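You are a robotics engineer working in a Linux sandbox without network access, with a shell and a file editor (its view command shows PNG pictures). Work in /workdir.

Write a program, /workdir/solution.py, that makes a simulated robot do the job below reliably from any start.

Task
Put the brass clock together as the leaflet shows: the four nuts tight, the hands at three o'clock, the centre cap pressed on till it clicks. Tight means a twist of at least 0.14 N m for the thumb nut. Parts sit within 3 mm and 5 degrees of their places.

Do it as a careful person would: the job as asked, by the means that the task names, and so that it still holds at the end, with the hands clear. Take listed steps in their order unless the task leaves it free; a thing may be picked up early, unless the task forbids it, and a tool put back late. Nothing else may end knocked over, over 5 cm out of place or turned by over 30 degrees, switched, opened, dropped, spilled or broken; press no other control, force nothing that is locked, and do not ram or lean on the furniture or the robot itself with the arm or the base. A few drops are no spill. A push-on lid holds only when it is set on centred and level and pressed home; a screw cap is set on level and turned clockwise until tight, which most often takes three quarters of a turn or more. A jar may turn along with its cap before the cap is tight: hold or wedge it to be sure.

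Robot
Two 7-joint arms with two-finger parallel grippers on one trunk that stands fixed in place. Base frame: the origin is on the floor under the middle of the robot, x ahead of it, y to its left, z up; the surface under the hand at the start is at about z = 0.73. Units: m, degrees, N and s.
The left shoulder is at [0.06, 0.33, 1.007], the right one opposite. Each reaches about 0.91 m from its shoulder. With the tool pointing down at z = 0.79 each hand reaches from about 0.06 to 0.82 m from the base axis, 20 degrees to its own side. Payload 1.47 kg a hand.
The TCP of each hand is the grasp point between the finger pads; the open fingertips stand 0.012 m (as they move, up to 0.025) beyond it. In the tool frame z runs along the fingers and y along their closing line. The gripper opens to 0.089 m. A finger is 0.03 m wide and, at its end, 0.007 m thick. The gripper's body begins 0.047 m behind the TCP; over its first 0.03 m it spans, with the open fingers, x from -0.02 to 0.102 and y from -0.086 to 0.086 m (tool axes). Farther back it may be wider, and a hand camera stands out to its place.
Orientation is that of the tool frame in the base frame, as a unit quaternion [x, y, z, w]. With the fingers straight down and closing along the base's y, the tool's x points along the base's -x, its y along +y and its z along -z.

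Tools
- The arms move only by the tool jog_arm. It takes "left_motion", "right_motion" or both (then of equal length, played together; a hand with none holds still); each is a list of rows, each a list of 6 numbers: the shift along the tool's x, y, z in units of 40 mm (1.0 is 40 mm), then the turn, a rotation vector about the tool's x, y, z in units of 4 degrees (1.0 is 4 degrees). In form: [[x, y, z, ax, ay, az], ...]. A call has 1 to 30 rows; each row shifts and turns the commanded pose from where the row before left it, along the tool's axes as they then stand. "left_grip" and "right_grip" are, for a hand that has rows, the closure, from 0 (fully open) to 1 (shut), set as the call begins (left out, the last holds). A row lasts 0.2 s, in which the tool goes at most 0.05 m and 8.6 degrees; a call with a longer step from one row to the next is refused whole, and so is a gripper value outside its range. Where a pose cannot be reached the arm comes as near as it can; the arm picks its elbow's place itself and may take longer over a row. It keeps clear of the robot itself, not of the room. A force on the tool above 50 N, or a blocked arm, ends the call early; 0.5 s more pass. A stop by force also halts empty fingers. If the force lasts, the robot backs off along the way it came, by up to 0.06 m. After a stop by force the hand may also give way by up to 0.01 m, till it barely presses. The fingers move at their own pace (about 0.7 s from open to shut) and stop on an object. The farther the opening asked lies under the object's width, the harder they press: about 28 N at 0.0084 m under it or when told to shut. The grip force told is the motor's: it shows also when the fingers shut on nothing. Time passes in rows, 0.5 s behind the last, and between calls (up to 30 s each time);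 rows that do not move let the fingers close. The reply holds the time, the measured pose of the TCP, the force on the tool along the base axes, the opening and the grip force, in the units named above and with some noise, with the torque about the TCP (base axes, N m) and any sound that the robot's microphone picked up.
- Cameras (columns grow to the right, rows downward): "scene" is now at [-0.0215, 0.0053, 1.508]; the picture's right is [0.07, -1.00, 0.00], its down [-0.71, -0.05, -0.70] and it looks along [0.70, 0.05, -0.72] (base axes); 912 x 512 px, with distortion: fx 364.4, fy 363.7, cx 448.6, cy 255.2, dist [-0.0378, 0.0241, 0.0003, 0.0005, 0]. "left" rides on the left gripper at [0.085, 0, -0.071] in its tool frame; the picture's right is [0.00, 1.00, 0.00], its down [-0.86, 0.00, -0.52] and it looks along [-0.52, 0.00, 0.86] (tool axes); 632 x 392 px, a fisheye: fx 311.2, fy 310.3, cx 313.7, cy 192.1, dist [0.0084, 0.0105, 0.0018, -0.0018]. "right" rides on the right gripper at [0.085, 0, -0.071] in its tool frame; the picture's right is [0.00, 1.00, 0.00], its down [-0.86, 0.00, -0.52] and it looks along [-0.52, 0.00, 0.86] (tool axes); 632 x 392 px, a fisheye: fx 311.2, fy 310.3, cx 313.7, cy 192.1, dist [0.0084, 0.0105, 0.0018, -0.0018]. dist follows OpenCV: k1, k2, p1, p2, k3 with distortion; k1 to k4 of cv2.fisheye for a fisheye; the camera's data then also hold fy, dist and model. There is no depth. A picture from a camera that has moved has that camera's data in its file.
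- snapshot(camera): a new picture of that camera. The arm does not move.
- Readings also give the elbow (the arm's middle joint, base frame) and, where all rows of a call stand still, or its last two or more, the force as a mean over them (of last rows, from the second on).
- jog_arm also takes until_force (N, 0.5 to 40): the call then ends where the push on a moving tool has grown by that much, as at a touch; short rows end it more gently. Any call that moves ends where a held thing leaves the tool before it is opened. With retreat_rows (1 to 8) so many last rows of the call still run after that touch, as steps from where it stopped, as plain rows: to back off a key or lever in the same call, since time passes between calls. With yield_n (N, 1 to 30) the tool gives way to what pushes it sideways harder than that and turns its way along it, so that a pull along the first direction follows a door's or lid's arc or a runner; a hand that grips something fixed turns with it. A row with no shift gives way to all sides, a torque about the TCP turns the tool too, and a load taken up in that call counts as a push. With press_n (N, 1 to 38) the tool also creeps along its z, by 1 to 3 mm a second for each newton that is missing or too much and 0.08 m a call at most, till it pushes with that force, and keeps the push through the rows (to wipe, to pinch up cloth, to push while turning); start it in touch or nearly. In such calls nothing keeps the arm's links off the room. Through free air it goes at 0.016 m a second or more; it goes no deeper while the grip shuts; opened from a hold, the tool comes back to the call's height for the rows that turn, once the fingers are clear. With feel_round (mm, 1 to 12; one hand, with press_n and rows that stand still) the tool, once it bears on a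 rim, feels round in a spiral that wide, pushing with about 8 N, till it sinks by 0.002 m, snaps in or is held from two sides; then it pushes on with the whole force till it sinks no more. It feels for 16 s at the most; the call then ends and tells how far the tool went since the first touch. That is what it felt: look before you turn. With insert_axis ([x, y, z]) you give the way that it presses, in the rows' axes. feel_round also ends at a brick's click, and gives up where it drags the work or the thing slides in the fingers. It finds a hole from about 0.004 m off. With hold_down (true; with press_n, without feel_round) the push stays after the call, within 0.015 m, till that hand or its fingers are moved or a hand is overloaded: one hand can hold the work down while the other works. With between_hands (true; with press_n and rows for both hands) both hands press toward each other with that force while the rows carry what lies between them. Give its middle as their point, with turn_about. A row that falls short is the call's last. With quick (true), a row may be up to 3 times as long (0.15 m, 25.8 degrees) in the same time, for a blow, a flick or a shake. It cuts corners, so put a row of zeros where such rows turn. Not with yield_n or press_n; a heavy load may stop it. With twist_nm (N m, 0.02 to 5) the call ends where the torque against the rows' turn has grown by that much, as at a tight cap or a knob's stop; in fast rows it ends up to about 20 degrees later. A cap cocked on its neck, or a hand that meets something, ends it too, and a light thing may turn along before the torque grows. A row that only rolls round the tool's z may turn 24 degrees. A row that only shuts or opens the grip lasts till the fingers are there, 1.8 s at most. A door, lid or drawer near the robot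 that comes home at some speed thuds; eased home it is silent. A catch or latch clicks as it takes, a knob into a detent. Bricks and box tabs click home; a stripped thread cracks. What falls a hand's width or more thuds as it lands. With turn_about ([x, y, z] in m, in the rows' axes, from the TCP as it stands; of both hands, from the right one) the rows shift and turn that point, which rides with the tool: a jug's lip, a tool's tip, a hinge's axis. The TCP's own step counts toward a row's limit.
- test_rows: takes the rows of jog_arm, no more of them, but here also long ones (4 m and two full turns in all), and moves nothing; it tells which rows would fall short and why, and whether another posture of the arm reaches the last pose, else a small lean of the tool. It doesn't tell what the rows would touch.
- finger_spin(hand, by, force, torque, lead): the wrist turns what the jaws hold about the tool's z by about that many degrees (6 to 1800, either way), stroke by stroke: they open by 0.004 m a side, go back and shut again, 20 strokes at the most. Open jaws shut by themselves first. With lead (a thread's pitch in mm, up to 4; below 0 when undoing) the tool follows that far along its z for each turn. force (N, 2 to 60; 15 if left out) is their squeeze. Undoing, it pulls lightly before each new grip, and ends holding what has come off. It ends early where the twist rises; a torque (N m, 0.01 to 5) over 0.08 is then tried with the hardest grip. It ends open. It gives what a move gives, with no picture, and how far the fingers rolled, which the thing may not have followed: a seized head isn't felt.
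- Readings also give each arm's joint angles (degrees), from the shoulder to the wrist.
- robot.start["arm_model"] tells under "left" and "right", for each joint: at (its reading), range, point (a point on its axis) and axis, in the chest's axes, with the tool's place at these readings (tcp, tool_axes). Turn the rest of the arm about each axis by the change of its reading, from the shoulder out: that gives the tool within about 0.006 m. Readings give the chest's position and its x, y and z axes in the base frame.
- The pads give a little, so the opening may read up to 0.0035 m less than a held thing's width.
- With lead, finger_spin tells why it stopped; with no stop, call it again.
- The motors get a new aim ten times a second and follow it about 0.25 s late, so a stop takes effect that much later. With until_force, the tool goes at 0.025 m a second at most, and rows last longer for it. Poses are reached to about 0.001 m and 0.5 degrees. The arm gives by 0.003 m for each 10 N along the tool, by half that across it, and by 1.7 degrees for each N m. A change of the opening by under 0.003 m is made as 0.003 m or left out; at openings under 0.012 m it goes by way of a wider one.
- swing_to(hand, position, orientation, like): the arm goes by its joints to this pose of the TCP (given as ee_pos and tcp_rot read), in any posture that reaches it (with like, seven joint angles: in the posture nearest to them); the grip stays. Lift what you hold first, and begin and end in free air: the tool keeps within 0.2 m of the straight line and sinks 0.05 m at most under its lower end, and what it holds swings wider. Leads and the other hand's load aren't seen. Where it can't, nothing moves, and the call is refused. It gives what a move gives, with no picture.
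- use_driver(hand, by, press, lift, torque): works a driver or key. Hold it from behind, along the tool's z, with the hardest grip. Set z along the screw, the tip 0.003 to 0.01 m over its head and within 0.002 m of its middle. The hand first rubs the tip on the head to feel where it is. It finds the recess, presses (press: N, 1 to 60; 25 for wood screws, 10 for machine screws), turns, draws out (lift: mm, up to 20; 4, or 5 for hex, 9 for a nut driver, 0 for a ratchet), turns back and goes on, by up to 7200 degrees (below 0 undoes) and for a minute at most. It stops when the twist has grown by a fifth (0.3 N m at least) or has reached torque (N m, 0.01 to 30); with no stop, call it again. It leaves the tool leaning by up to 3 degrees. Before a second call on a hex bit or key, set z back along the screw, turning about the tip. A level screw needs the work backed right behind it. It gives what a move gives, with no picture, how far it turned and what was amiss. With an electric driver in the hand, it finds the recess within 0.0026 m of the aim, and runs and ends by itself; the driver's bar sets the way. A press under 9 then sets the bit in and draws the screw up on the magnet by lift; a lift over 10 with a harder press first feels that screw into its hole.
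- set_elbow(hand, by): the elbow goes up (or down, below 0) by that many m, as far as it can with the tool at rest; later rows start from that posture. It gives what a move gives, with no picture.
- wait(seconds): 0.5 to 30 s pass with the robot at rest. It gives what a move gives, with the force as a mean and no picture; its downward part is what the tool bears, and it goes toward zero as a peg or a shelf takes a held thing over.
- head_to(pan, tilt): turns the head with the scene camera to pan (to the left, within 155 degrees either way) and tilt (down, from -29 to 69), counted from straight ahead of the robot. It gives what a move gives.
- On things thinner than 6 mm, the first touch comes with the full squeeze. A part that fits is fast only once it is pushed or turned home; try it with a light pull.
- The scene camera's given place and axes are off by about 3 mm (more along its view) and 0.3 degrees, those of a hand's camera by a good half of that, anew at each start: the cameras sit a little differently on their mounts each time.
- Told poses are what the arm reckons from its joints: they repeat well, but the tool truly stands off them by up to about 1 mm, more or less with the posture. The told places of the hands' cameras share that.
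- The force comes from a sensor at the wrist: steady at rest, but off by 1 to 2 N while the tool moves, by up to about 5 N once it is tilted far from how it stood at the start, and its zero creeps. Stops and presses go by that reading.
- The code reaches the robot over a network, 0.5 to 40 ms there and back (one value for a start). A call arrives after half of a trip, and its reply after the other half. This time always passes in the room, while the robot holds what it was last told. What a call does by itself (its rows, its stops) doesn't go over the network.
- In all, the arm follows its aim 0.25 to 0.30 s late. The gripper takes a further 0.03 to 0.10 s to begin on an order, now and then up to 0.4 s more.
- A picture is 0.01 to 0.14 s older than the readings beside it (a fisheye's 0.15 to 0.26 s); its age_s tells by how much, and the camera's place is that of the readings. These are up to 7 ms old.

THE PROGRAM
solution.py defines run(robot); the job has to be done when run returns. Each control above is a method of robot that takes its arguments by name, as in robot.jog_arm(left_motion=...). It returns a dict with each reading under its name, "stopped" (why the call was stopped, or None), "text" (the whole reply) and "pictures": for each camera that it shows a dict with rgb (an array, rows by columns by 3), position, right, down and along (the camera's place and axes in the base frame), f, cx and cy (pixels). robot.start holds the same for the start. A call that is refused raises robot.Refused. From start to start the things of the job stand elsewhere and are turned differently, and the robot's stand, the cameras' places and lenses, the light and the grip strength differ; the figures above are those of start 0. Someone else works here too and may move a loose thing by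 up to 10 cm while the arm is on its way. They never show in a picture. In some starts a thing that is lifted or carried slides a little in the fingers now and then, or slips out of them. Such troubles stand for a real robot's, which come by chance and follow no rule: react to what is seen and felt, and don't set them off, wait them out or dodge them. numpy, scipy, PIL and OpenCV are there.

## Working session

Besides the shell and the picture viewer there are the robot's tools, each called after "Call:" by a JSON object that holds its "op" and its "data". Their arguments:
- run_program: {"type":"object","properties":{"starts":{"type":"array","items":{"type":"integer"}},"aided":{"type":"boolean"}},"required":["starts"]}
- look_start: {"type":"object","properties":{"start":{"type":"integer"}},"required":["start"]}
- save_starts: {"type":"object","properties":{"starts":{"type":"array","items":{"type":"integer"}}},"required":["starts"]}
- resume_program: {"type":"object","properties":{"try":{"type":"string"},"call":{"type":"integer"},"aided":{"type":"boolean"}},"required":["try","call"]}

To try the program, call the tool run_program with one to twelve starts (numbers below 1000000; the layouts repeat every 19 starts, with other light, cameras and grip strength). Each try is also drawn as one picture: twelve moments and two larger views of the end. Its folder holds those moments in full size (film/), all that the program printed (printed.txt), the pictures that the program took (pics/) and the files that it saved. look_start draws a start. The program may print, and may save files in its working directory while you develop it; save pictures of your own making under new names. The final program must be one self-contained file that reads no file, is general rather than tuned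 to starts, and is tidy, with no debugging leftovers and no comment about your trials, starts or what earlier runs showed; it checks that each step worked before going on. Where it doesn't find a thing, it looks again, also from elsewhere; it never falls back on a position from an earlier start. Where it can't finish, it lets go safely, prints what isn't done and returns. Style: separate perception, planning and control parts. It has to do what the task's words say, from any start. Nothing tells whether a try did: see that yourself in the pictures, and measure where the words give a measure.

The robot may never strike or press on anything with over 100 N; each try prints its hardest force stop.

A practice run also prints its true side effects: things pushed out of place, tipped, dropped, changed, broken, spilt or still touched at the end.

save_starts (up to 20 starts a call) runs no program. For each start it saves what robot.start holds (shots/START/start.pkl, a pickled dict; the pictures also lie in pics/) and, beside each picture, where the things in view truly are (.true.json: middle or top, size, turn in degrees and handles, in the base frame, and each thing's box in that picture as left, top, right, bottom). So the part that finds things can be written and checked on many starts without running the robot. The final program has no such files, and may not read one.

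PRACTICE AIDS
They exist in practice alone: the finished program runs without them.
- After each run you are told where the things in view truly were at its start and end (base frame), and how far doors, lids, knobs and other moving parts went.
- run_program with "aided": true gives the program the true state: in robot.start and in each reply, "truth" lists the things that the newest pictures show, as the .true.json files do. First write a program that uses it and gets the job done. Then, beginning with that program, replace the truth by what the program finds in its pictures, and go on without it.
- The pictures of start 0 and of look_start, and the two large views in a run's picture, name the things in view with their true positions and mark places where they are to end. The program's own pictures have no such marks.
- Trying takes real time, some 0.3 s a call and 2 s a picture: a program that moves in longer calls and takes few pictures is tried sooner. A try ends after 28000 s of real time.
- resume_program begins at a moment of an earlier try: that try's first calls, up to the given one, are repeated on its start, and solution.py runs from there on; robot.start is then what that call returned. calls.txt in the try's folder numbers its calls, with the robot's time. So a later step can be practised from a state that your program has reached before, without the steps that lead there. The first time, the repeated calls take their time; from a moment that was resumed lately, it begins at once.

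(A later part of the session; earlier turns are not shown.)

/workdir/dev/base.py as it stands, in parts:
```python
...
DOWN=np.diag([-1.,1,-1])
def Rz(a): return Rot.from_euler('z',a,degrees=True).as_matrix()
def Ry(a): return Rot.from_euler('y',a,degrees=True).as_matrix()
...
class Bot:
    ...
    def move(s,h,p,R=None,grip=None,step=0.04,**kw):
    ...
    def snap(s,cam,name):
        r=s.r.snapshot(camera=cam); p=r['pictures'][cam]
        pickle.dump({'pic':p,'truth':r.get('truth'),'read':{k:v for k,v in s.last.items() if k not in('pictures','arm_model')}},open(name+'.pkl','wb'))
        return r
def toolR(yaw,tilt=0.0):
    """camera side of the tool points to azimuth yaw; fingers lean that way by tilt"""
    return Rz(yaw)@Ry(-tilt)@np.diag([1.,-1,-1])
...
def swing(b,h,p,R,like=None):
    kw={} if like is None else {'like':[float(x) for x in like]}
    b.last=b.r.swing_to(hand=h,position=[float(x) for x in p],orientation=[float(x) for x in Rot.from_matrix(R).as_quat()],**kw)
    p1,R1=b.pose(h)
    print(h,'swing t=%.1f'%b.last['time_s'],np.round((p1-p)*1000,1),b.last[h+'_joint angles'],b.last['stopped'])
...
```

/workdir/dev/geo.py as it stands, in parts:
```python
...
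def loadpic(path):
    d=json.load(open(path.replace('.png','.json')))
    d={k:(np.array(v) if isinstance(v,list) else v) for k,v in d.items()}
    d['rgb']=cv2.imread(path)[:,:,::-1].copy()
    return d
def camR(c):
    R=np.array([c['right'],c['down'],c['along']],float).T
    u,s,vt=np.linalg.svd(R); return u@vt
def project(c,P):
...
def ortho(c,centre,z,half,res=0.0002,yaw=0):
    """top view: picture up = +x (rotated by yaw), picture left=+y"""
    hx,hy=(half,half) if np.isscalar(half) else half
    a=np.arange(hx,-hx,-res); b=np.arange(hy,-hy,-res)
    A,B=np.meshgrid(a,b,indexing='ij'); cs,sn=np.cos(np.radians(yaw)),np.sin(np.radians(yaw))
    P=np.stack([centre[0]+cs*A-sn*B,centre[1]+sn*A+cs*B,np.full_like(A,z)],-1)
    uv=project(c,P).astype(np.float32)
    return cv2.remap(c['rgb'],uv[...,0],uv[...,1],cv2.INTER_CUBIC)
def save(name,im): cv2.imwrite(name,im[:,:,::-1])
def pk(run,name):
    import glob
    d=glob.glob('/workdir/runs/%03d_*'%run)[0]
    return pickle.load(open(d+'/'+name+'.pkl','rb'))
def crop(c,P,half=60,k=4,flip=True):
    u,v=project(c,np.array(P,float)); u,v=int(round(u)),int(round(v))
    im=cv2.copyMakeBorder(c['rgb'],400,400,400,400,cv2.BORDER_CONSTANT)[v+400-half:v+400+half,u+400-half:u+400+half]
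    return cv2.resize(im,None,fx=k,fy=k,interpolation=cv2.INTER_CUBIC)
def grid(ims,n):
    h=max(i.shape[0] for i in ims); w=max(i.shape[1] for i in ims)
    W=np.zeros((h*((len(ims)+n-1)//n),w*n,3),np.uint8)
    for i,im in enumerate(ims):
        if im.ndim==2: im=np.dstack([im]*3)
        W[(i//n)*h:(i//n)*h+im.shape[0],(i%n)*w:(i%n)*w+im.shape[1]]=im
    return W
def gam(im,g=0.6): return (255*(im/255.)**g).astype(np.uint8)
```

```bash
cd /workdir; head -45 runs/005*/printed.txt
```

```text
left swing t=4.1 [-0.3  0.5 -0.2] [35.0, 30.7, -14.0, 97.7, 8.6, 52.6, 17.7] None
 [0. 0. 0.] err [-0.5  0.5 -0.1] [ 0.2 -0.2  0. ] [35.0, 30.6, -14.0, 97.7, 8.6, 52.6, 17.6] 4.8
x [0.2 0.  0. ] err [ 0.4  0.3 -0.3] [ 0.2 -0.2  0. ] [34.9, 30.8, -14.0, 97.5, 8.6, 52.7, 17.6] 5.6
x [0.5 0.  0. ] err [ 0.1  0.2 -0.2] [ 0.2 -0.2  0. ] [34.9, 30.8, -14.0, 97.5, 8.6, 52.7, 17.6] 6.3
x [0.7 0.  0. ] err [-0.1  0.2 -0.2] [ 0.2 -0.2  0. ] [34.9, 30.8, -14.0, 97.5, 8.6, 52.7, 17.6] 7.1
x [1. 0. 0.] err [-0.4  0.2 -0.2] [ 0.2 -0.2  0. ] [34.9, 30.8, -14.0, 97.5, 8.6, 52.7, 17.6] 7.9
x [1.2 0.  0. ] err [-0.6  0.2 -0.2] [ 0.2 -0.2  0. ] [34.9, 30.8, -14.0, 97.5, 8.6, 52.7, 17.6] 8.6
x [1.5 0.  0. ] err [ 0.1  0.8 -0.2] [ 0.2 -0.2  0. ] [34.8, 31.0, -14.0, 97.2, 8.6, 52.8, 17.5] 9.4
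x [1.7 0.  0. ] err [-0.   0.7 -0.2] [ 0.2 -0.2  0. ] [34.8, 31.0, -14.0, 97.2, 8.6, 52.8, 17.5] 10.1
x [2. 0. 0.] err [-0.3  0.7 -0.1] [ 0.2 -0.2  0. ] [34.8, 31.0, -14.0, 97.2, 8.6, 52.8, 17.5] 10.9
x [2.2 0.  0. ] err [-0.5  0.7 -0.1] [ 0.2 -0.2  0. ] [34.8, 31.0, -14.0, 97.2, 8.6, 52.8, 17.5] 11.7
x [2.5 0.  0. ] err [-0.8  0.7 -0.1] [ 0.2 -0.2  0. ] [34.8, 31.0, -13.9, 97.2, 8.6, 52.8, 17.5] 12.4
x [2.7 0.  0. ] err [-0.6  0.3 -0.2] [ 0.2 -0.2  0. ] [34.8, 31.1, -13.9, 97.0, 8.6, 52.9, 17.6] 13.2
x [3. 0. 0.] err [-0.9  0.1  0.3] [ 0.2 -0.2  0. ] [34.8, 31.1, -13.9, 97.0, 8.6, 52.9, 17.6] 13.9
x [3.2 0.  0. ] err [-1.1  0.1  0.3] [ 0.2 -0.2  0. ] [34.8, 31.1, -13.9, 97.0, 8.6, 52.9, 17.6] 14.7
x [3.5 0.  0. ] err [-0.5  0.2  0. ] [ 0.2 -0.2  0. ] [34.7, 31.2, -13.9, 96.7, 8.7, 53.0, 17.5] 15.4
y [3.5 0.3 0. ] err [-0.5 -0.2 -0.1] [ 0.2 -0.2  0. ] [34.7, 31.2, -13.9, 96.8, 8.7, 53.0, 17.5] 16.2
y [3.5 0.5 0. ] err [-0.5 -0.4  0. ] [ 0.2 -0.2  0. ] [34.7, 31.2, -13.9, 96.8, 8.7, 53.0, 17.5] 16.9
y [3.5 0.8 0. ] err [-0.5 -0.7  0. ] [ 0.2 -0.2  0. ] [34.7, 31.2, -13.9, 96.8, 8.7, 53.0, 17.5] 17.7
y [3.5 1.  0. ] err [-0.5  0.3  0.1] [ 0.2 -0.2  0. ] [34.6, 31.2, -13.9, 96.9, 8.7, 52.9, 17.4] 18.5
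y [3.5 1.3 0. ] err [-0.6 -0.1  0.2] [ 0.2 -0.2  0. ] [34.7, 31.2, -13.9, 96.9, 8.7, 52.9, 17.4] 19.2
y [3.5 1.5 0. ] err [-0.6 -0.3  0.1] [ 0.2 -0.2  0. ] [34.7, 31.2, -13.9, 96.9, 8.7, 52.9, 17.4] 20.0
y [3.5 1.8 0. ] err [-0.6 -0.6  0.1] [ 0.2 -0.2  0. ] [34.7, 31.2, -13.9, 96.9, 8.7, 52.9, 17.4] 20.7
y [3.5 2.  0. ] err [-0.6 -0.8  0.1] [ 0.2 -0.2  0. ] [34.7, 31.2, -13.9, 96.9, 8.7, 52.9, 17.4] 21.5
y [3.5 2.3 0. ] err [-0.5  0.   0. ] [ 0.2 -0.2  0. ] [34.6, 31.1, -14.0, 97.0, 8.7, 52.8, 17.3] 22.2
y [3.5 2.5 0. ] err [-0.5 -0.3  0.1] [ 0.2 -0.2  0. ] [34.6, 31.1, -14.0, 97.0, 8.7, 52.9, 17.3] 23.0
y [3.5 2.8 0. ] err [-0.5 -0.6  0. ] [ 0.2 -0.2  0. ] [34.6, 31.1, -14.0, 97.0, 8.7, 52.9, 17.3] 23.8
y [3.5 3.  0. ] err [-0.5 -0.8  0. ] [ 0.2 -0.2  0. ] [34.6, 31.1, -14.0, 97.0, 8.7, 52.9, 17.3] 24.5
y [3.5 3.3 0. ] err [-0.5 -1.1  0. ] [ 0.2 -0.2  0. ] [34.6, 31.1, -14.0, 97.0, 8.7, 52.9, 17.3] 25.3
y [3.5 3.5 0. ] err [-0.6 -0.2 -0.2] [ 0.2 -0.2  0. ] [34.5, 31.0, -14.0, 97.1, 8.7, 52.8, 17.2] 26.0
z [ 3.5  3.5 -0.2] err [-0.6 -0.3  0. ] [ 0.2 -0.2  0. ] [34.5, 31.0, -14.0, 97.1, 8.7, 52.8, 17.2] 26.8
z [ 3.5  3.5 -0.5] err [-0.7 -0.3  0.3] [ 0.2 -0.2  0. ] [34.5, 31.0, -14.0, 97.1, 8.7, 52.8, 17.2] 27.6
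z [ 3.5  3.5 -0.7] err [-0.7 -0.3  0.5] [ 0.2 -0.2  0. ] [34.5, 31.0, -14.0, 97.1, 8.7, 52.8, 17.2] 28.3
z [ 3.5  3.5 -1. ] err [-0.7 -0.4 -0.2] [ 0.2 -0.2  0. ] [34.5, 31.1, -13.9, 97.2, 8.7, 52.7, 17.2] 29.1
z [ 3.5  3.5 -1.2] err [-0.7 -0.4  0.1] [ 0.2 -0.2  0. ] [34.5, 31.1, -13.9, 97.2, 8.7, 52.7, 17.2] 29.8
z [ 3.5  3.5 -1.5] err [-0.7 -0.4  0.4] [ 0.2 -0.2  0. ] [34.5, 31.1, -13.9, 97.2, 8.7, 52.7, 17.2] 30.6
z [ 3.5  3.5 -1.7] err [-0.7 -0.4  0.6] [ 0.2 -0.2  0. ] [34.5, 31.1, -13.9, 97.2, 8.7, 52.7, 17.2] 31.3
z [ 3.5  3.5 -2. ] err [-0.7 -0.4  0.9] [ 0.2 -0.2  0. ] [34.5, 31.1, -13.9, 97.2, 8.7, 52.7, 17.2] 32.1
z [ 3.5  3.5 -2.2] err [-0.6 -0.5 -0.1] [ 0.2 -0.2  0. ] [34.5, 31.2, -13.9, 97.2, 8.7, 52.5, 17.2] 32.9
z [ 3.5  3.5 -2.5] err [-0.6 -0.5  0.3] [ 0.2 -0.2  0. ] [34.5, 31.2, -13.9, 97.2, 8.7, 52.5, 17.2] 33.6
z [ 3.5  3.5 -2.7] err [-0.6 -0.5  0.5] [ 0.2 -0.2  0. ] [34.5, 31.2, -13.9, 97.2, 8.7, 52.5, 17.2] 34.4
z [ 3.5  3.5 -3. ] err [-0.6 -0.5  0.8] [ 0.2 -0.2  0. ] [34.5, 31.2, -13.9, 97.2, 8.7, 52.5, 17.2] 35.1
z [ 3.5  3.5 -3.2] err [-0.6 -0.5  1. ] [ 0.2 -0.2  0. ] [34.5, 31.2, -13.9, 97.2, 8.7, 52.5, 17.2] 35.9
z [ 3.5  3.5 -3.5] err [-0.8 -0.3  0.4] [ 0.2 -0.2  0. ] [34.5, 31.3, -13.9, 97.3, 8.7, 52.4, 17.2] 36.6
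up [3.5 3.5 1.5] err [-0.8 -0.5  0.4] [ 0.2 -0.2  0. ] [34.5, 30.8, -14.0, 97.1, 8.6, 53.0, 17.3] 37.4
```

```bash
cd /workdir; cat > dev/v.py <<'EOF'
import sys; sys.path.insert(0,'dev')
from geo import *
ims=[]
for i in range(19):
    c=loadpic(f'shots/{i}/pics/000_scene.png')
    im=ortho(c,[0.72,0.03],0.73,(0.27,0.52),0.0022)
    for x in (0.5,0.6): im[int((0.99-x)/0.0022),::4]=(255,0,0)
    for y in (0.0,0.1): im[::4,int((0.55-y)/0.0022)]=(255,0,0)
    ims.append(gam(im,0.8))
save('pics/a.png',grid(ims,4))
EOF
python3 dev/v.py
```

```text
(no output)
```

View /workdir/pics/a.png

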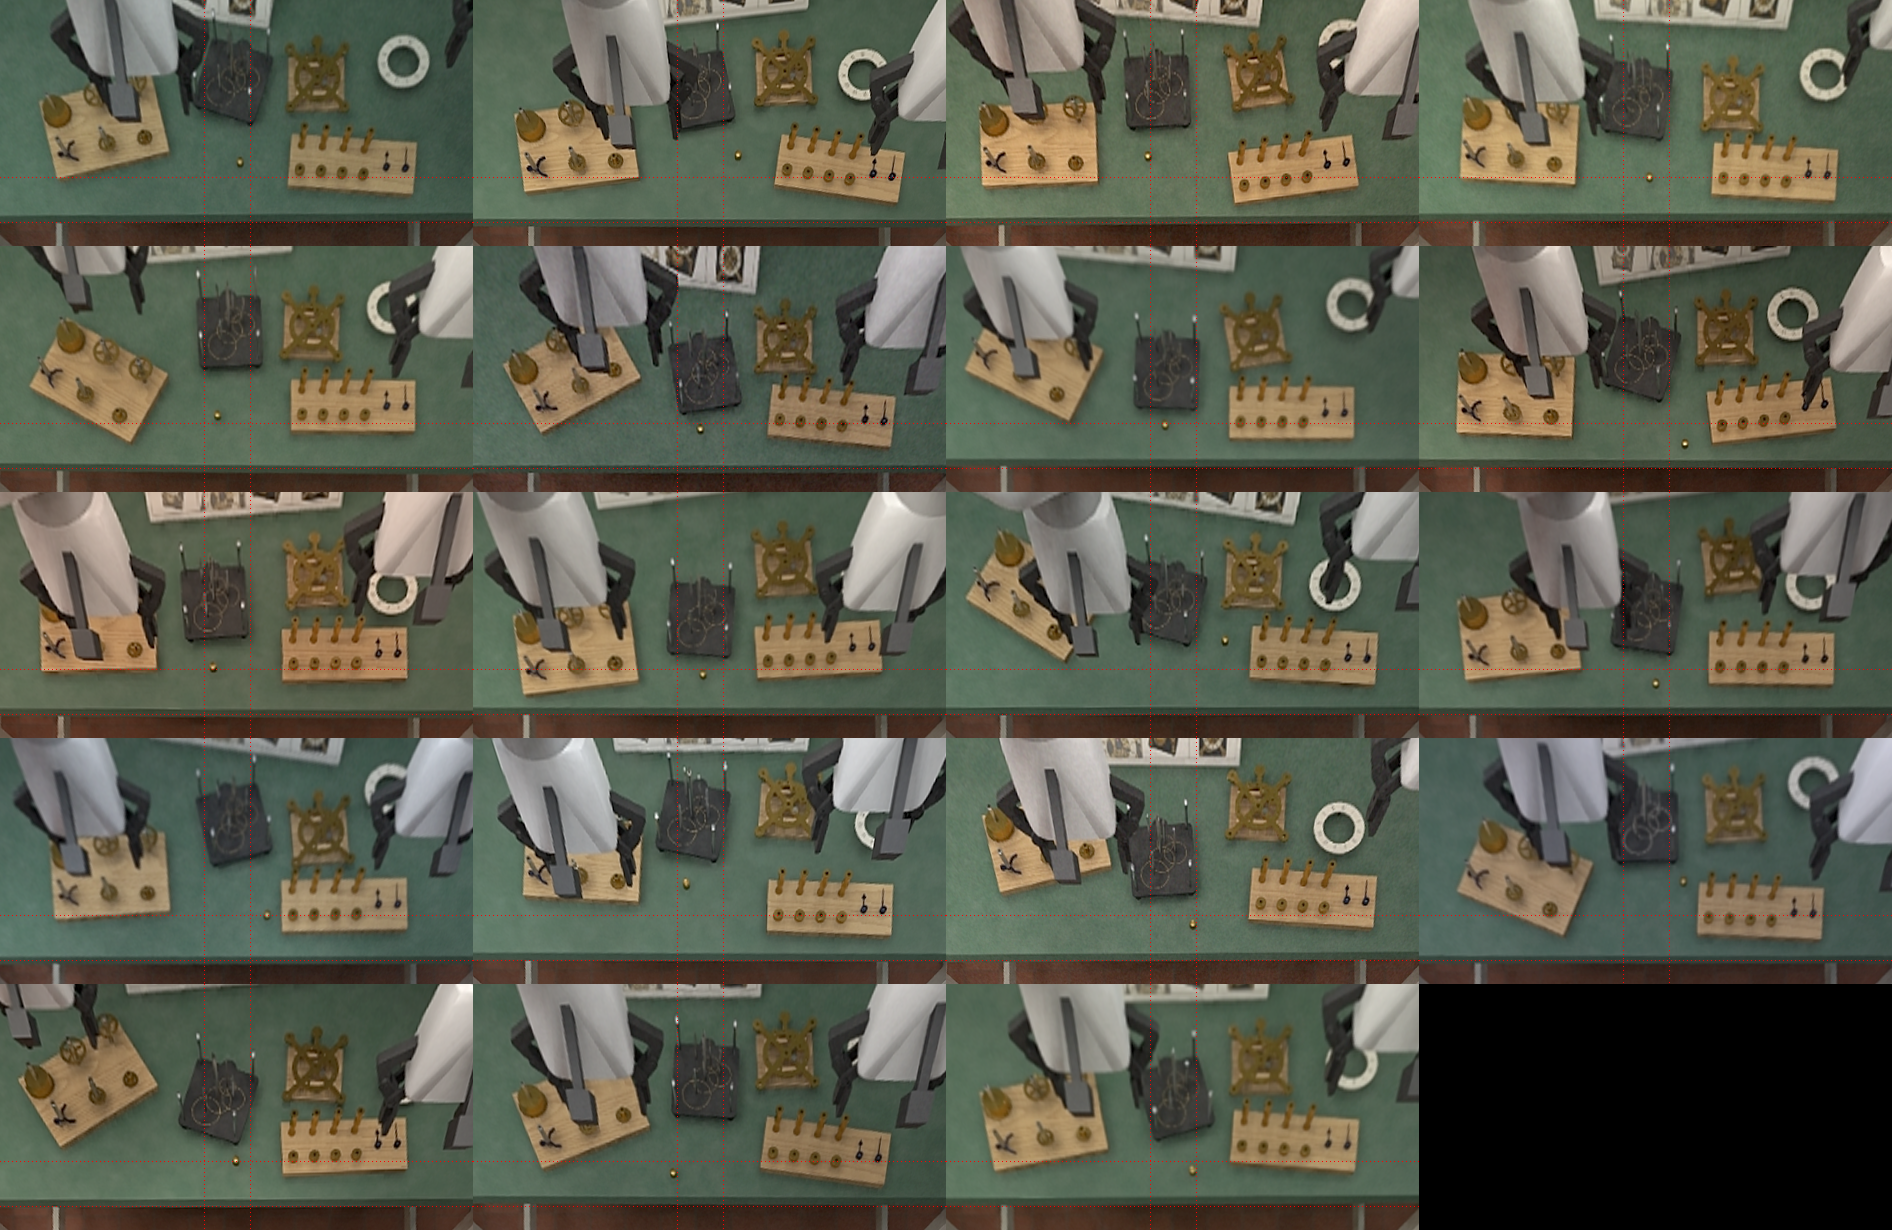

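```bash
cd /workdir; cat > dev/meas.py <<'EOF'
import sys; sys.path.insert(0,'/workdir/dev')
from geo import *
from scipy.optimize import least_squares
def adj(c,x):
    R=camR(c); R2=R@Rot.from_rotvec(x[3:6]).as_matrix(); d=dict(c); d['position']=c['position']+R@x[:3]; d['right'],d['down'],d['along']=R2.T; return d
def observe(c,P,T,ridge,reach,sig=0.7):
    key='_b%g'%sig
    if key not in c: c[key]=cv2.GaussianBlur(c['rgb'].astype(np.float32),(0,0),sig)
    uv=project(c,P); t=project(c,P+1e-4*T)-uv; t/=np.linalg.norm(t,axis=1)[:,None]; n=np.c_[t[:,1],-t[:,0]]
    s=np.arange(-reach-1.5,reach+1.51,0.25)
    X=(uv[:,None]+n[:,None]*s[None,:,None]).astype(np.float32)
    pr=cv2.remap(c[key],X[...,0],X[...,1],cv2.INTER_CUBIC)
    if ridge: g=pr[...,0]+pr[...,1]; r=(2*g[:,6:-6]-g[:,:-12]-g[:,12:])
    else: r=np.linalg.norm(pr[:,8:-4]-pr[:,4:-8],axis=2)
    s=s[6:-6]; k=np.argmax(r,1); ok=(k>0)&(k<len(s)-1); k=np.clip(k,1,len(s)-2); i=np.arange(len(k))
    a,b,d=r[i,k-1],r[i,k],r[i,k+1]; off=s[k]+0.25*0.5*(a-d)/np.minimum(a-2*b+d,-1e-6)
    ok&=(b>6)&(uv[:,0]>3)&(uv[:,0]<628)&(uv[:,1]>3)&(uv[:,1]<388)
    return ok,uv+n*off[:,None],n
def circ(x,y,z,r,n=48):
    a=np.arange(n)*2*np.pi/n
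    return np.c_[x+r*np.cos(a),y+r*np.sin(a),np.full(n,z)],np.c_[-np.sin(a),np.cos(a),0*a]
def fitcircle(cs,x0,ridge=False,reaches=(3,2,1.5),fixz=False,n=48,mask=None):
    x=np.array(x0,float)
    for reach in reaches:
        O=[observe(c,*circ(*x,n),ridge,reach) for c in cs]
        if mask is not None: O=[(ok&mask(c,circ(*x,n)[0]),q,nn) for c,(ok,q,nn) in zip(cs,O)]
        f=lambda y:np.concatenate([np.sum((project(c,circ(*y,n)[0])-q)*nn,1)[ok] for c,(ok,q,nn) in zip(cs,O)]+[[(y[2]-x0[2])*(1e7 if fixz else 1)]])
        r=least_squares(f,x,loss='cauchy',f_scale=0.3,x_scale=1e-3); x=r.x
    return x,np.median(np.abs(r.fun))
EOF
cat > dev/v.py <<'EOF'
from meas import *
cal,X,a=pickle.load(open('dev/cal9.pkl','rb'))
raw=[pk(3,'back_%d'%i)['pic'] for i in range(8)]
cs=[adj(c,cal) for c in raw]
Rm=Rot.from_euler('z',a).as_matrix()
rings={'bar':(-.0308,.0175,.029),'ctr':(0,0,.026),'med':(.0126,-.030,.023),'esc':(.0337,-.0092,.0168)}
x0=[]
for n,(u,v,r) in rings.items():
    p=X[8]+Rm@[u,v,0]; x,e=fitcircle(cs,[p[0],p[1],0.742,r],True,(5,3,2)); print(n,x,e); x0.append(x)
x=np.r_[cal,np.array(x0).ravel(),np.zeros(6*8)]
for it in range(3):
    def cams(x): return [adj(adj(c,x[:6]),x[22+6*k:28+6*k]) for k,c in enumerate(raw)]
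    def pts(x):
        L=[circ(*x[6+4*i:10+4*i]) for i in range(4)]; return np.vstack([l[0] for l in L]),np.vstack([l[1] for l in L])
    O=[observe(c,*pts(x),True,1.5) for c in cams(x)]
    def f(x):
        P=pts(x)[0]
        return np.concatenate([np.sum((project(c,P)-q)*nn,1)[ok] for c,(ok,q,nn) in zip(cams(x),O)]+[x[:3]/.002*.2,x[3:6]/.003*.2,(x[22:].reshape(-1,6)/([.0002]*3+[.0004]*3)).ravel()*.3])
    r=least_squares(f,x,loss='cauchy',f_scale=0.3,x_scale=1e-3); x=r.x
    print(np.round(x[:3]*1000,2),np.round(np.degrees(x[3:6]),3),np.median(np.abs(r.fun)))
print(np.round(x[22:].reshape(-1,6)*([1000]*3+[57.3]*3),2))
C=x[6:22].reshape(4,4); print(C)
for c in C: print(np.round(Rm.T@(c[:3]-C[1,:3])*1000,2),round(c[3]*1000,2))
pickle.dump((x[:6],cams(x),C),open('dev/cal9b.pkl','wb'))
ims=[gam(ortho(c,C[1],C[1,2],0.09,0.0002,np.degrees(a)),0.6) for c in (cams(x)[0],cams(x)[6])]
for im in ims:
    for k in range(0,900,50): im[k,::5]=im[::5,k]=(255,0,0)
save('pics/a.png',grid(ims,2))
EOF
python3 dev/v.py
```

```text
bar [0.66385903 0.06239394 0.74528093 0.02976587] 0.26652887865899905
ctr [0.69363067 0.04302709 0.74525734 0.02677844] 0.2926268523046581
med [0.70430373 0.01236975 0.74508361 0.02390032] 0.2706113651503381
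esc [0.72674815 0.03133928 0.74517797 0.01723513] 0.3618911846369026
[-0.58 -0.43  0.4 ] [ 0.068  0.191 -0.066] 0.0884811842207771
[-0.49 -0.4   0.35] [ 0.068  0.183 -0.058] 0.0906869550043111
[-0.51 -0.41  0.31] [ 0.068  0.186 -0.057] 0.0895290066165389
[[-0.01  0.12  0.1  -0.01 -0.   -0.  ]
 [ 0.5   0.13 -0.03 -0.01  0.   -0.  ]
 [ 0.33 -0.03  0.01  0.    0.   -0.  ]
 [ 0.79 -0.19  0.06  0.    0.    0.  ]
 [-0.24  0.07 -0.09  0.   -0.01 -0.  ]
 [-0.08 -0.57 -0.4   0.   -0.   -0.  ]
 [ 0.07  0.04  0.2  -0.    0.    0.  ]
 [-0.15 -0.4  -0.64  0.01 -0.    0.01]]
[[0.66389245 0.06216316 0.74571407 0.02972186]
 [0.69353126 0.04262493 0.74565133 0.02672353]
 [0.70393382 0.0119711  0.74559168 0.02382594]
 [0.72647388 0.03078731 0.74560295 0.01724439]]
[-30.84  17.59   0.06] 29.72
[0. 0. 0.] 26.72
[ 12.36 -29.92  -0.06] 23.83
[33.64 -9.69 -0.05] 17.24
```

View /workdir/pics/a.png

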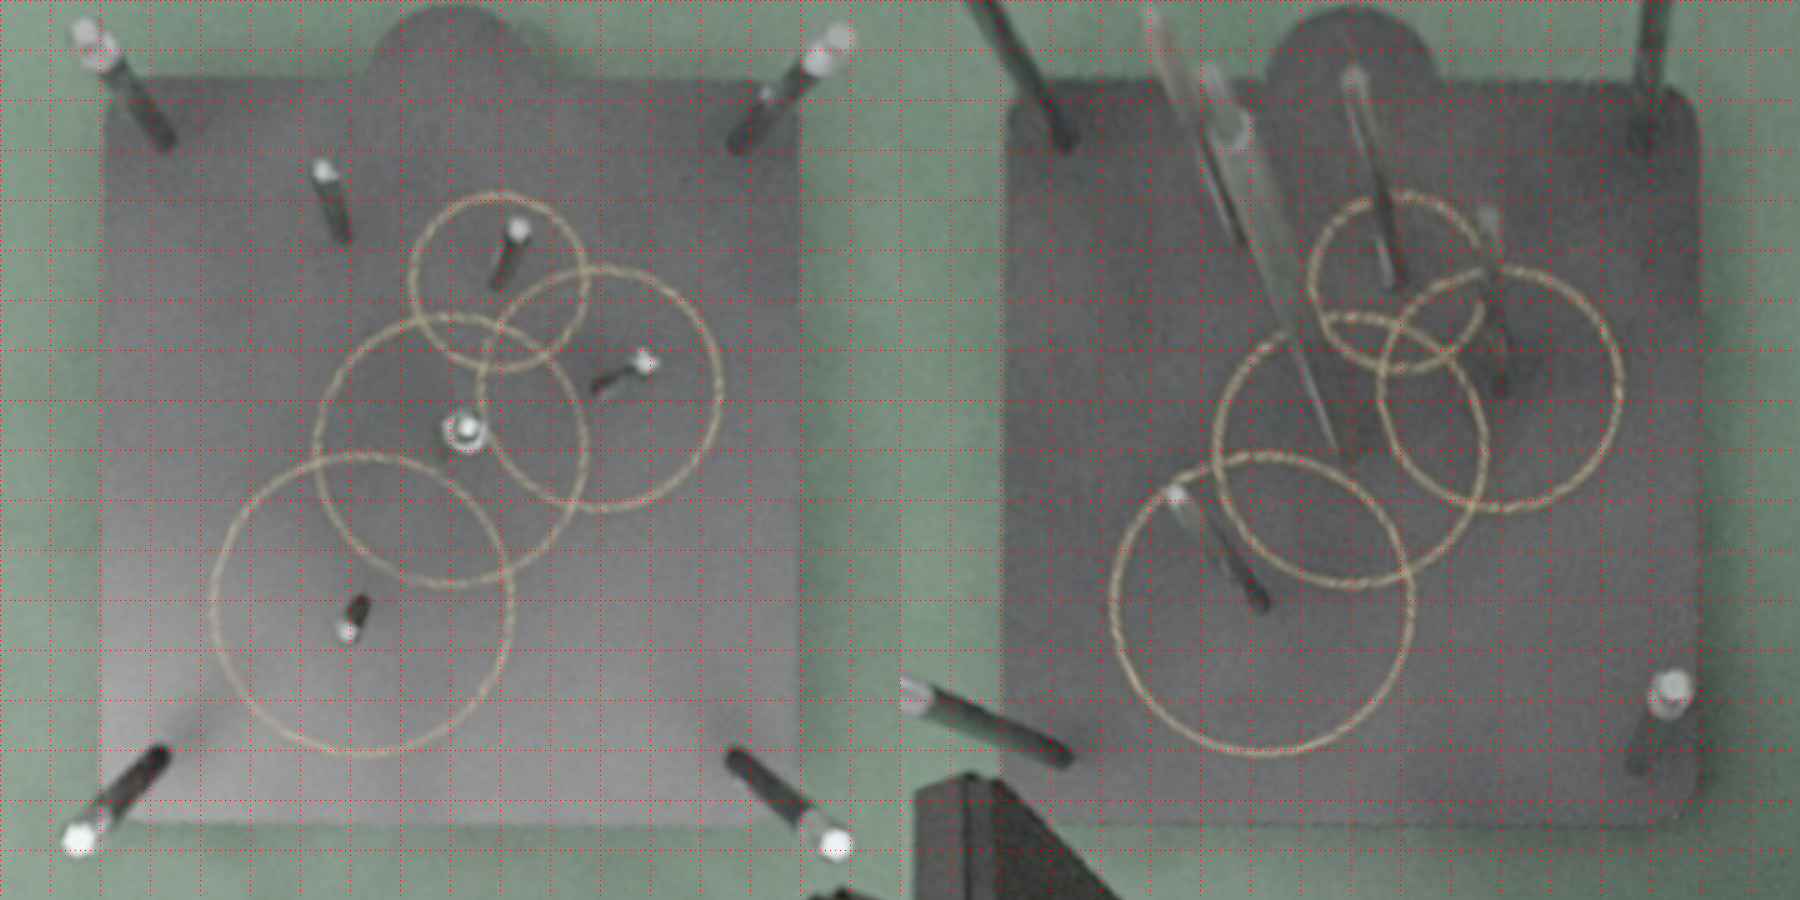

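```bash
cd /workdir; cat > dev/v.py <<'EOF'
from meas import *
raw=[pk(3,'front_%d'%i)['pic'] for i in range(4)]
yaw=np.radians(4); Rm=Rot.from_euler('z',yaw).as_matrix(); c0=np.array([0.819,-0.139,0])-Rm@[0.0075,0,0]
H=[]
for sx,sy in ((1,1),(1,-1),(-1,-1),(-1,1)):
    p=c0+Rm@[sx*.062,sy*.058,0]; x,e=fitcircle(raw[:1],[p[0],p[1],0.752,0.011],False,(6,3,2),fixz=True); print(x,e); H.append(x[:3])
H=np.array(H); c0=H.mean(0); d=H[0]+H[1]-H[2]-H[3]; e=H[0]+H[3]-H[1]-H[2]; yaw=(np.arctan2(d[1],d[0])+np.arctan2(-e[0],e[1]))/2; Rm=Rot.from_euler('z',yaw).as_matrix()
print(c0,np.degrees(yaw),(H-c0)@Rm*1000)
pickle.dump((c0,yaw),open('dev/fp9.pkl','wb'))
im=gam(ortho(raw[0],c0,0.752,0.09,0.000125,np.degrees(yaw)),0.8)
for k in range(0,1440,80): im[k,::5]=im[::5,k]=(255,0,0)
save('pics/a.png',im)
EOF
python3 dev/v.py
```

```text
[ 0.8704708  -0.07732201  0.752       0.01104194] 0.13131645587010393
[ 0.87880969 -0.19322871  0.752       0.01099937] 0.12334500665361858
[ 0.75504864 -0.20186032  0.752       0.01106706] 0.10879097789700096
[ 0.7467423  -0.08620963  0.752       0.0112498 ] 0.13346633798603458
[ 0.81276786 -0.13965517  0.752     ] 4.080326105396698 [[ 61.99199334  58.0693094    0.        ]
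 [ 62.06241496 -58.13694988   0.        ]
 [-61.99912392 -57.94047402   0.        ]
 [-62.05528437  58.0081145    0.        ]]
```

View /workdir/pics/a.png

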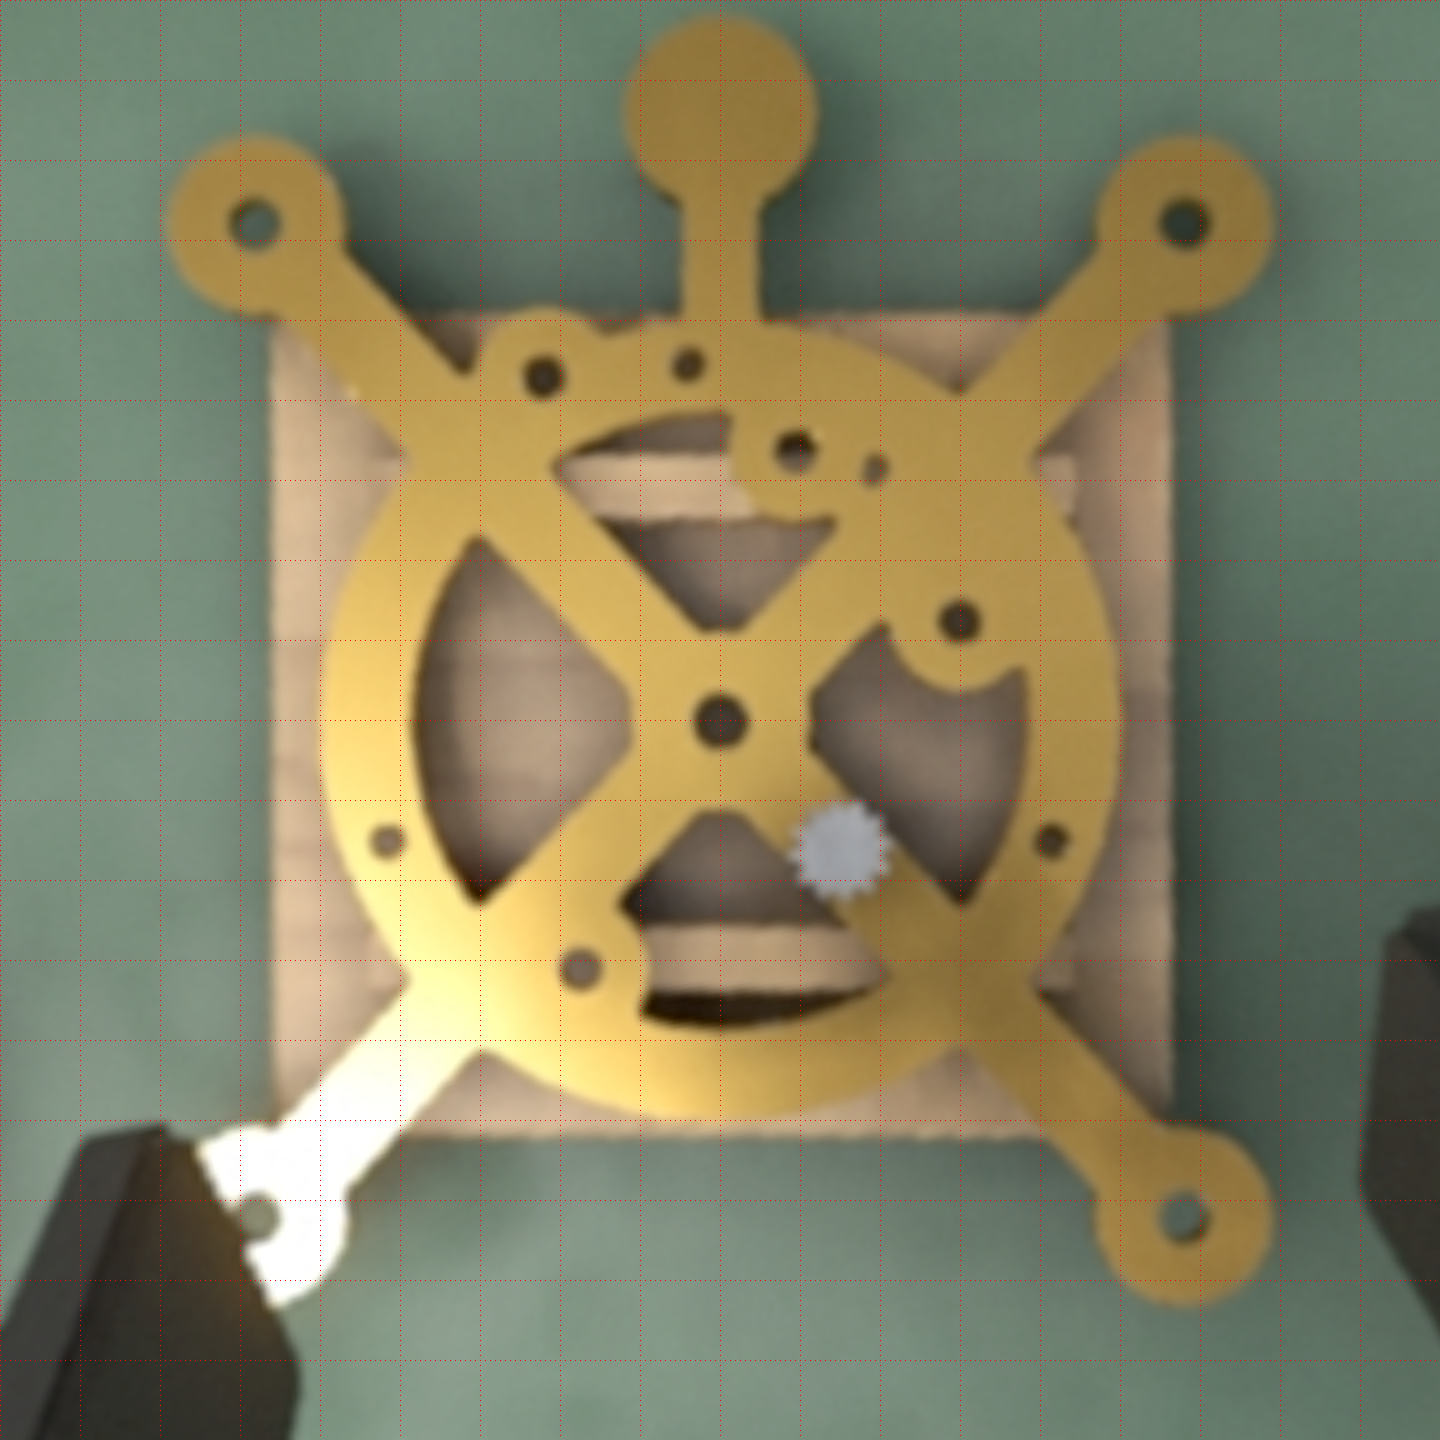

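```bash
cd /workdir; cat > dev/v.py <<'EOF'
from meas import *
cal,_,_=pickle.load(open('dev/cal9b.pkl','rb'))
def M(n,idx,x0,reach=(6,3,2),c=None,**k):
    cs=[pk(3,'%s_%d'%(n,i))['pic'] for i in idx]
    if c is not None: cs=[adj(a,c) for a in cs]
    x,e=fitcircle(cs,x0,False,reach,**k); print(n,np.round(x*1000,2),round(e,2)); return x
def G(im,step):
    for k in range(0,max(im.shape),step):
        if k<im.shape[0]: im[k,::5]=(255,0,0)
        if k<im.shape[1]: im[::5,k]=(255,0,0)
    return im
for n,p,r,zs in (('hourw',(0.597,0.226),0.015,[0.748]),('esc',(0.587,0.305),0.016,[0.756]),('anchor',(0.575,0.391),0,[]),('barrel',(0.667,0.406),0.029,[0.752]),('large',(0.679,0.312),0.026,[0.768]),('medium',(0.69,0.228),0.023,[0.776])):
    top=0.760 if n=='hourw' else 0.789
    x=M(n,(0,1,2,3),[*p,top,0.006 if n=='hourw' else 0.005],(3,2,1.5),c=cal)
    M(n,(0,1,2,3),[*x[:3],0.003 if n in('hourw','large') else 0.0023],(1.5,1),c=cal)
    for z in zs: M(n,(0,1,2,3,4),[*x[:2],z,r],(8,5,3,2),c=cal)
    if n=='barrel': M(n,(0,1,2,3,4),[*x[:2],0.764,0.024],(8,5,3,2),c=cal)
    if n=='large': M(n,(0,1,2,3,4),[*x[:2],0.768,0.021],(4,3,2),c=cal)
    if n=='medium': M(n,(0,1,2,3,4),[*x[:2],0.776,0.018],(4,3,2),c=cal)
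    if n=='anchor': an=x
d=M('dial',(0,1,2,3),[0.772,-0.312,0.748,0.054]); M('dial',(0,1,2,3),[0.772,-0.312,0.748,0.035])
nut=M('nut',(0,1,2,3),[0.598,-0.101,0.757,0.011],(4,3,2)); M('nut',(0,1,2,3),[*nut[:3],0.003],(2,1.5))
pl=M('nut',(0,1,2,3),[0.656,-0.098,0.79,0.008],(4,3,2));M('nut',(0,1,2,3),[*pl[:3],0.003],(2,1.5))
h=M('hands',(0,1,2,3),[0.631,-0.284,0.752,0.007],(4,3,2));M('hands',(0,1,2,3),[*h[:3],0.003],(2,1.5))
m=M('hands',(0,1,2,3),[0.633,-0.324,0.752,0.007],(4,3,2))
ims=[G(gam(ortho(pk(3,'dial_0')['pic'],d,d[2],0.06,0.0002,-7),0.8),50)]
ims.append(G(gam(ortho(pk(3,'hands_0')['pic'],h+[0.02,-0.02,0,0],0.746,0.04,0.04/300,3),0.8),75))
ims.append(G(gam(ortho(adj(pk(3,'anchor_0')['pic'],cal),an,0.756,0.04,0.04/300,7),0.8),75))
ims+=[gam(crop(pk(3,'cap_%d'%i)['pic'],[0.588,0.04,0.736],50,6),0.8) for i in (0,1,4)]
save('pics/a.png',grid(ims,3))
EOF
python3 dev/v.py
```

```text
hourw [597.11 226.26 760.88   6.13] 0.39
hourw [596.79 226.4  760.07   3.16] 0.28
hourw [596.9  226.44 748.87  15.2 ] 0.44
esc [586.63 305.79 789.23   4.39] 0.36
esc [586.6  305.83 789.42   2.28] 0.25
esc [589.55 304.11 757.76  14.97] 0.7
anchor [575.02 391.57 788.02   5.11] 0.62
anchor [574.8  391.39 787.71   2.04] 0.37
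barrel [667.26 406.6  788.8    4.4 ] 0.36
barrel [667.33 406.84 789.38   2.3 ] 0.34
barrel [667.3  407.23 753.03  29.16] 0.69
barrel [666.97 406.81 763.28  24.1 ] 0.52
large [679.33 312.21 789.02   3.71] 0.34
large [679.15 312.9  788.68   3.11] 0.28
large [679.05 312.93 768.45  26.2 ] 0.55
large [679.21 312.92 768.46  21.25] 0.28
medium [690.05 228.53 788.85   4.41] 0.3
medium [689.98 228.53 789.11   2.35] 0.24
medium [689.73 228.78 775.03  23.39] 0.61
medium [689.99 228.57 775.23  18.29] 0.32
dial [ 772.21 -312.64  746.71   55.05] 0.24
dial [ 772.22 -312.61  746.35   35.26] 0.23
nut [ 597.55 -101.22  754.69   10.4 ] 0.24
nut [ 597.34 -101.22  754.68    3.02] 0.19
nut [656.23 -97.98 788.5    8.21] 0.33
nut [656.32 -98.03 788.77   3.18] 0.22
hands [ 631.06 -283.69  750.66    6.75] 0.39
hands [ 630.53 -283.7   750.59    2.69] 0.31
hands [ 633.1  -325.22  749.41    7.  ] 0.4
```

View /workdir/pics/a.png

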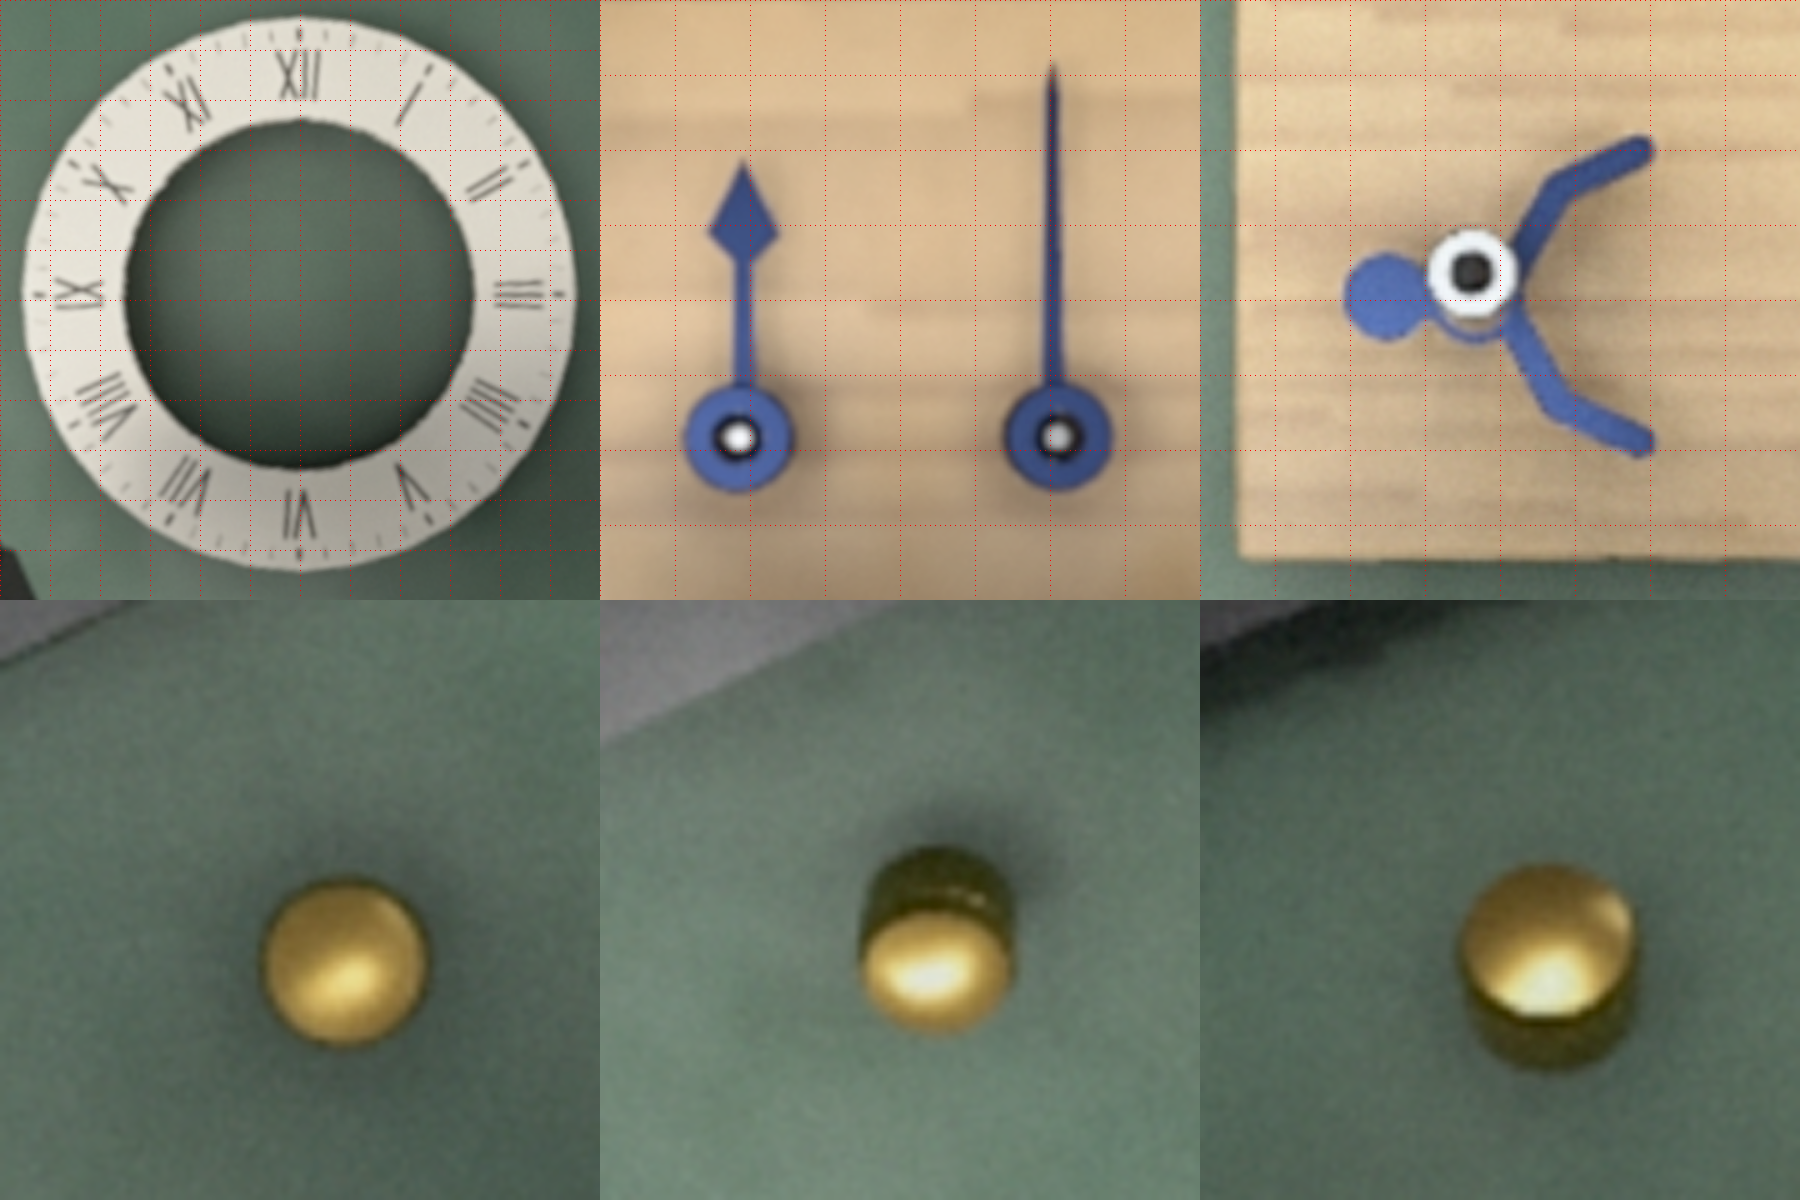

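```bash
cd /workdir; cat > dev/e5.py <<'EOF'
def run(robot):
    b=Bot(robot)
    swing(b,'left',[0.55,0.3,0.97],toolR(0,42),[0,0,0,100,0,30,0])
    swing(b,'right',[0.56,-0.25,0.97],toolR(0,42),[0,0,0,100,0,30,0])
    robot.wait(seconds=0.5)
    b.snap('left','sl'); b.snap('right','sr')
    b.move('left',[0.56,0.08,0.97]); robot.wait(seconds=0.5); b.snap('left','sm')
    if abs(robot.start['left_ee_pos'][0]-0.443)>0.0005 or abs(robot.start['left_ee_pos'][1]-0.1346)>0.0005: return
    # fingers of the left hand seen by the right camera
    b.move('right',[0.55,-0.2,1.0],toolR(0,0))
    b.move('left',[0.55,0.06,0.95],toolR(0,0),grip=0.88)
    R=Rz(90)@Ry(-58.8)@DOWN   # camera looks along +y
    p=np.array([0.55,-0.14,0.96])-R@[0.085,0,-0.071]
    swing(b,'right',p,R); robot.wait(seconds=0.5); b.last=robot.wait(seconds=0.5); b.snap('right','f0')
    b.move('left',[0.55,0.06,0.95],toolR(90,0)); b.last=robot.wait(seconds=0.5); b.snap('right','f1')
    b.move('left',[0.55,0.06,0.95],grip=0.6); b.last=robot.wait(seconds=1); b.snap('right','f2')
    swing(b,'right',[0.5,-0.3,1.0],toolR(0,20))
    for t in (0,10,20,30):
        b.move('left',[0.62,0.12,0.80],toolR(-20,t),grip=0.88)
        b.move('left',[0.62,0.12,0.765],toolR(-20,t))
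        b.move('left',[0.62,0.12,0.74],step=0.001,until_force=2)
    b.move('left',[0.62,0.12,0.9])
EOF
cat dev/base.py dev/e5.py > solution.py
```

```text
(no output)
```

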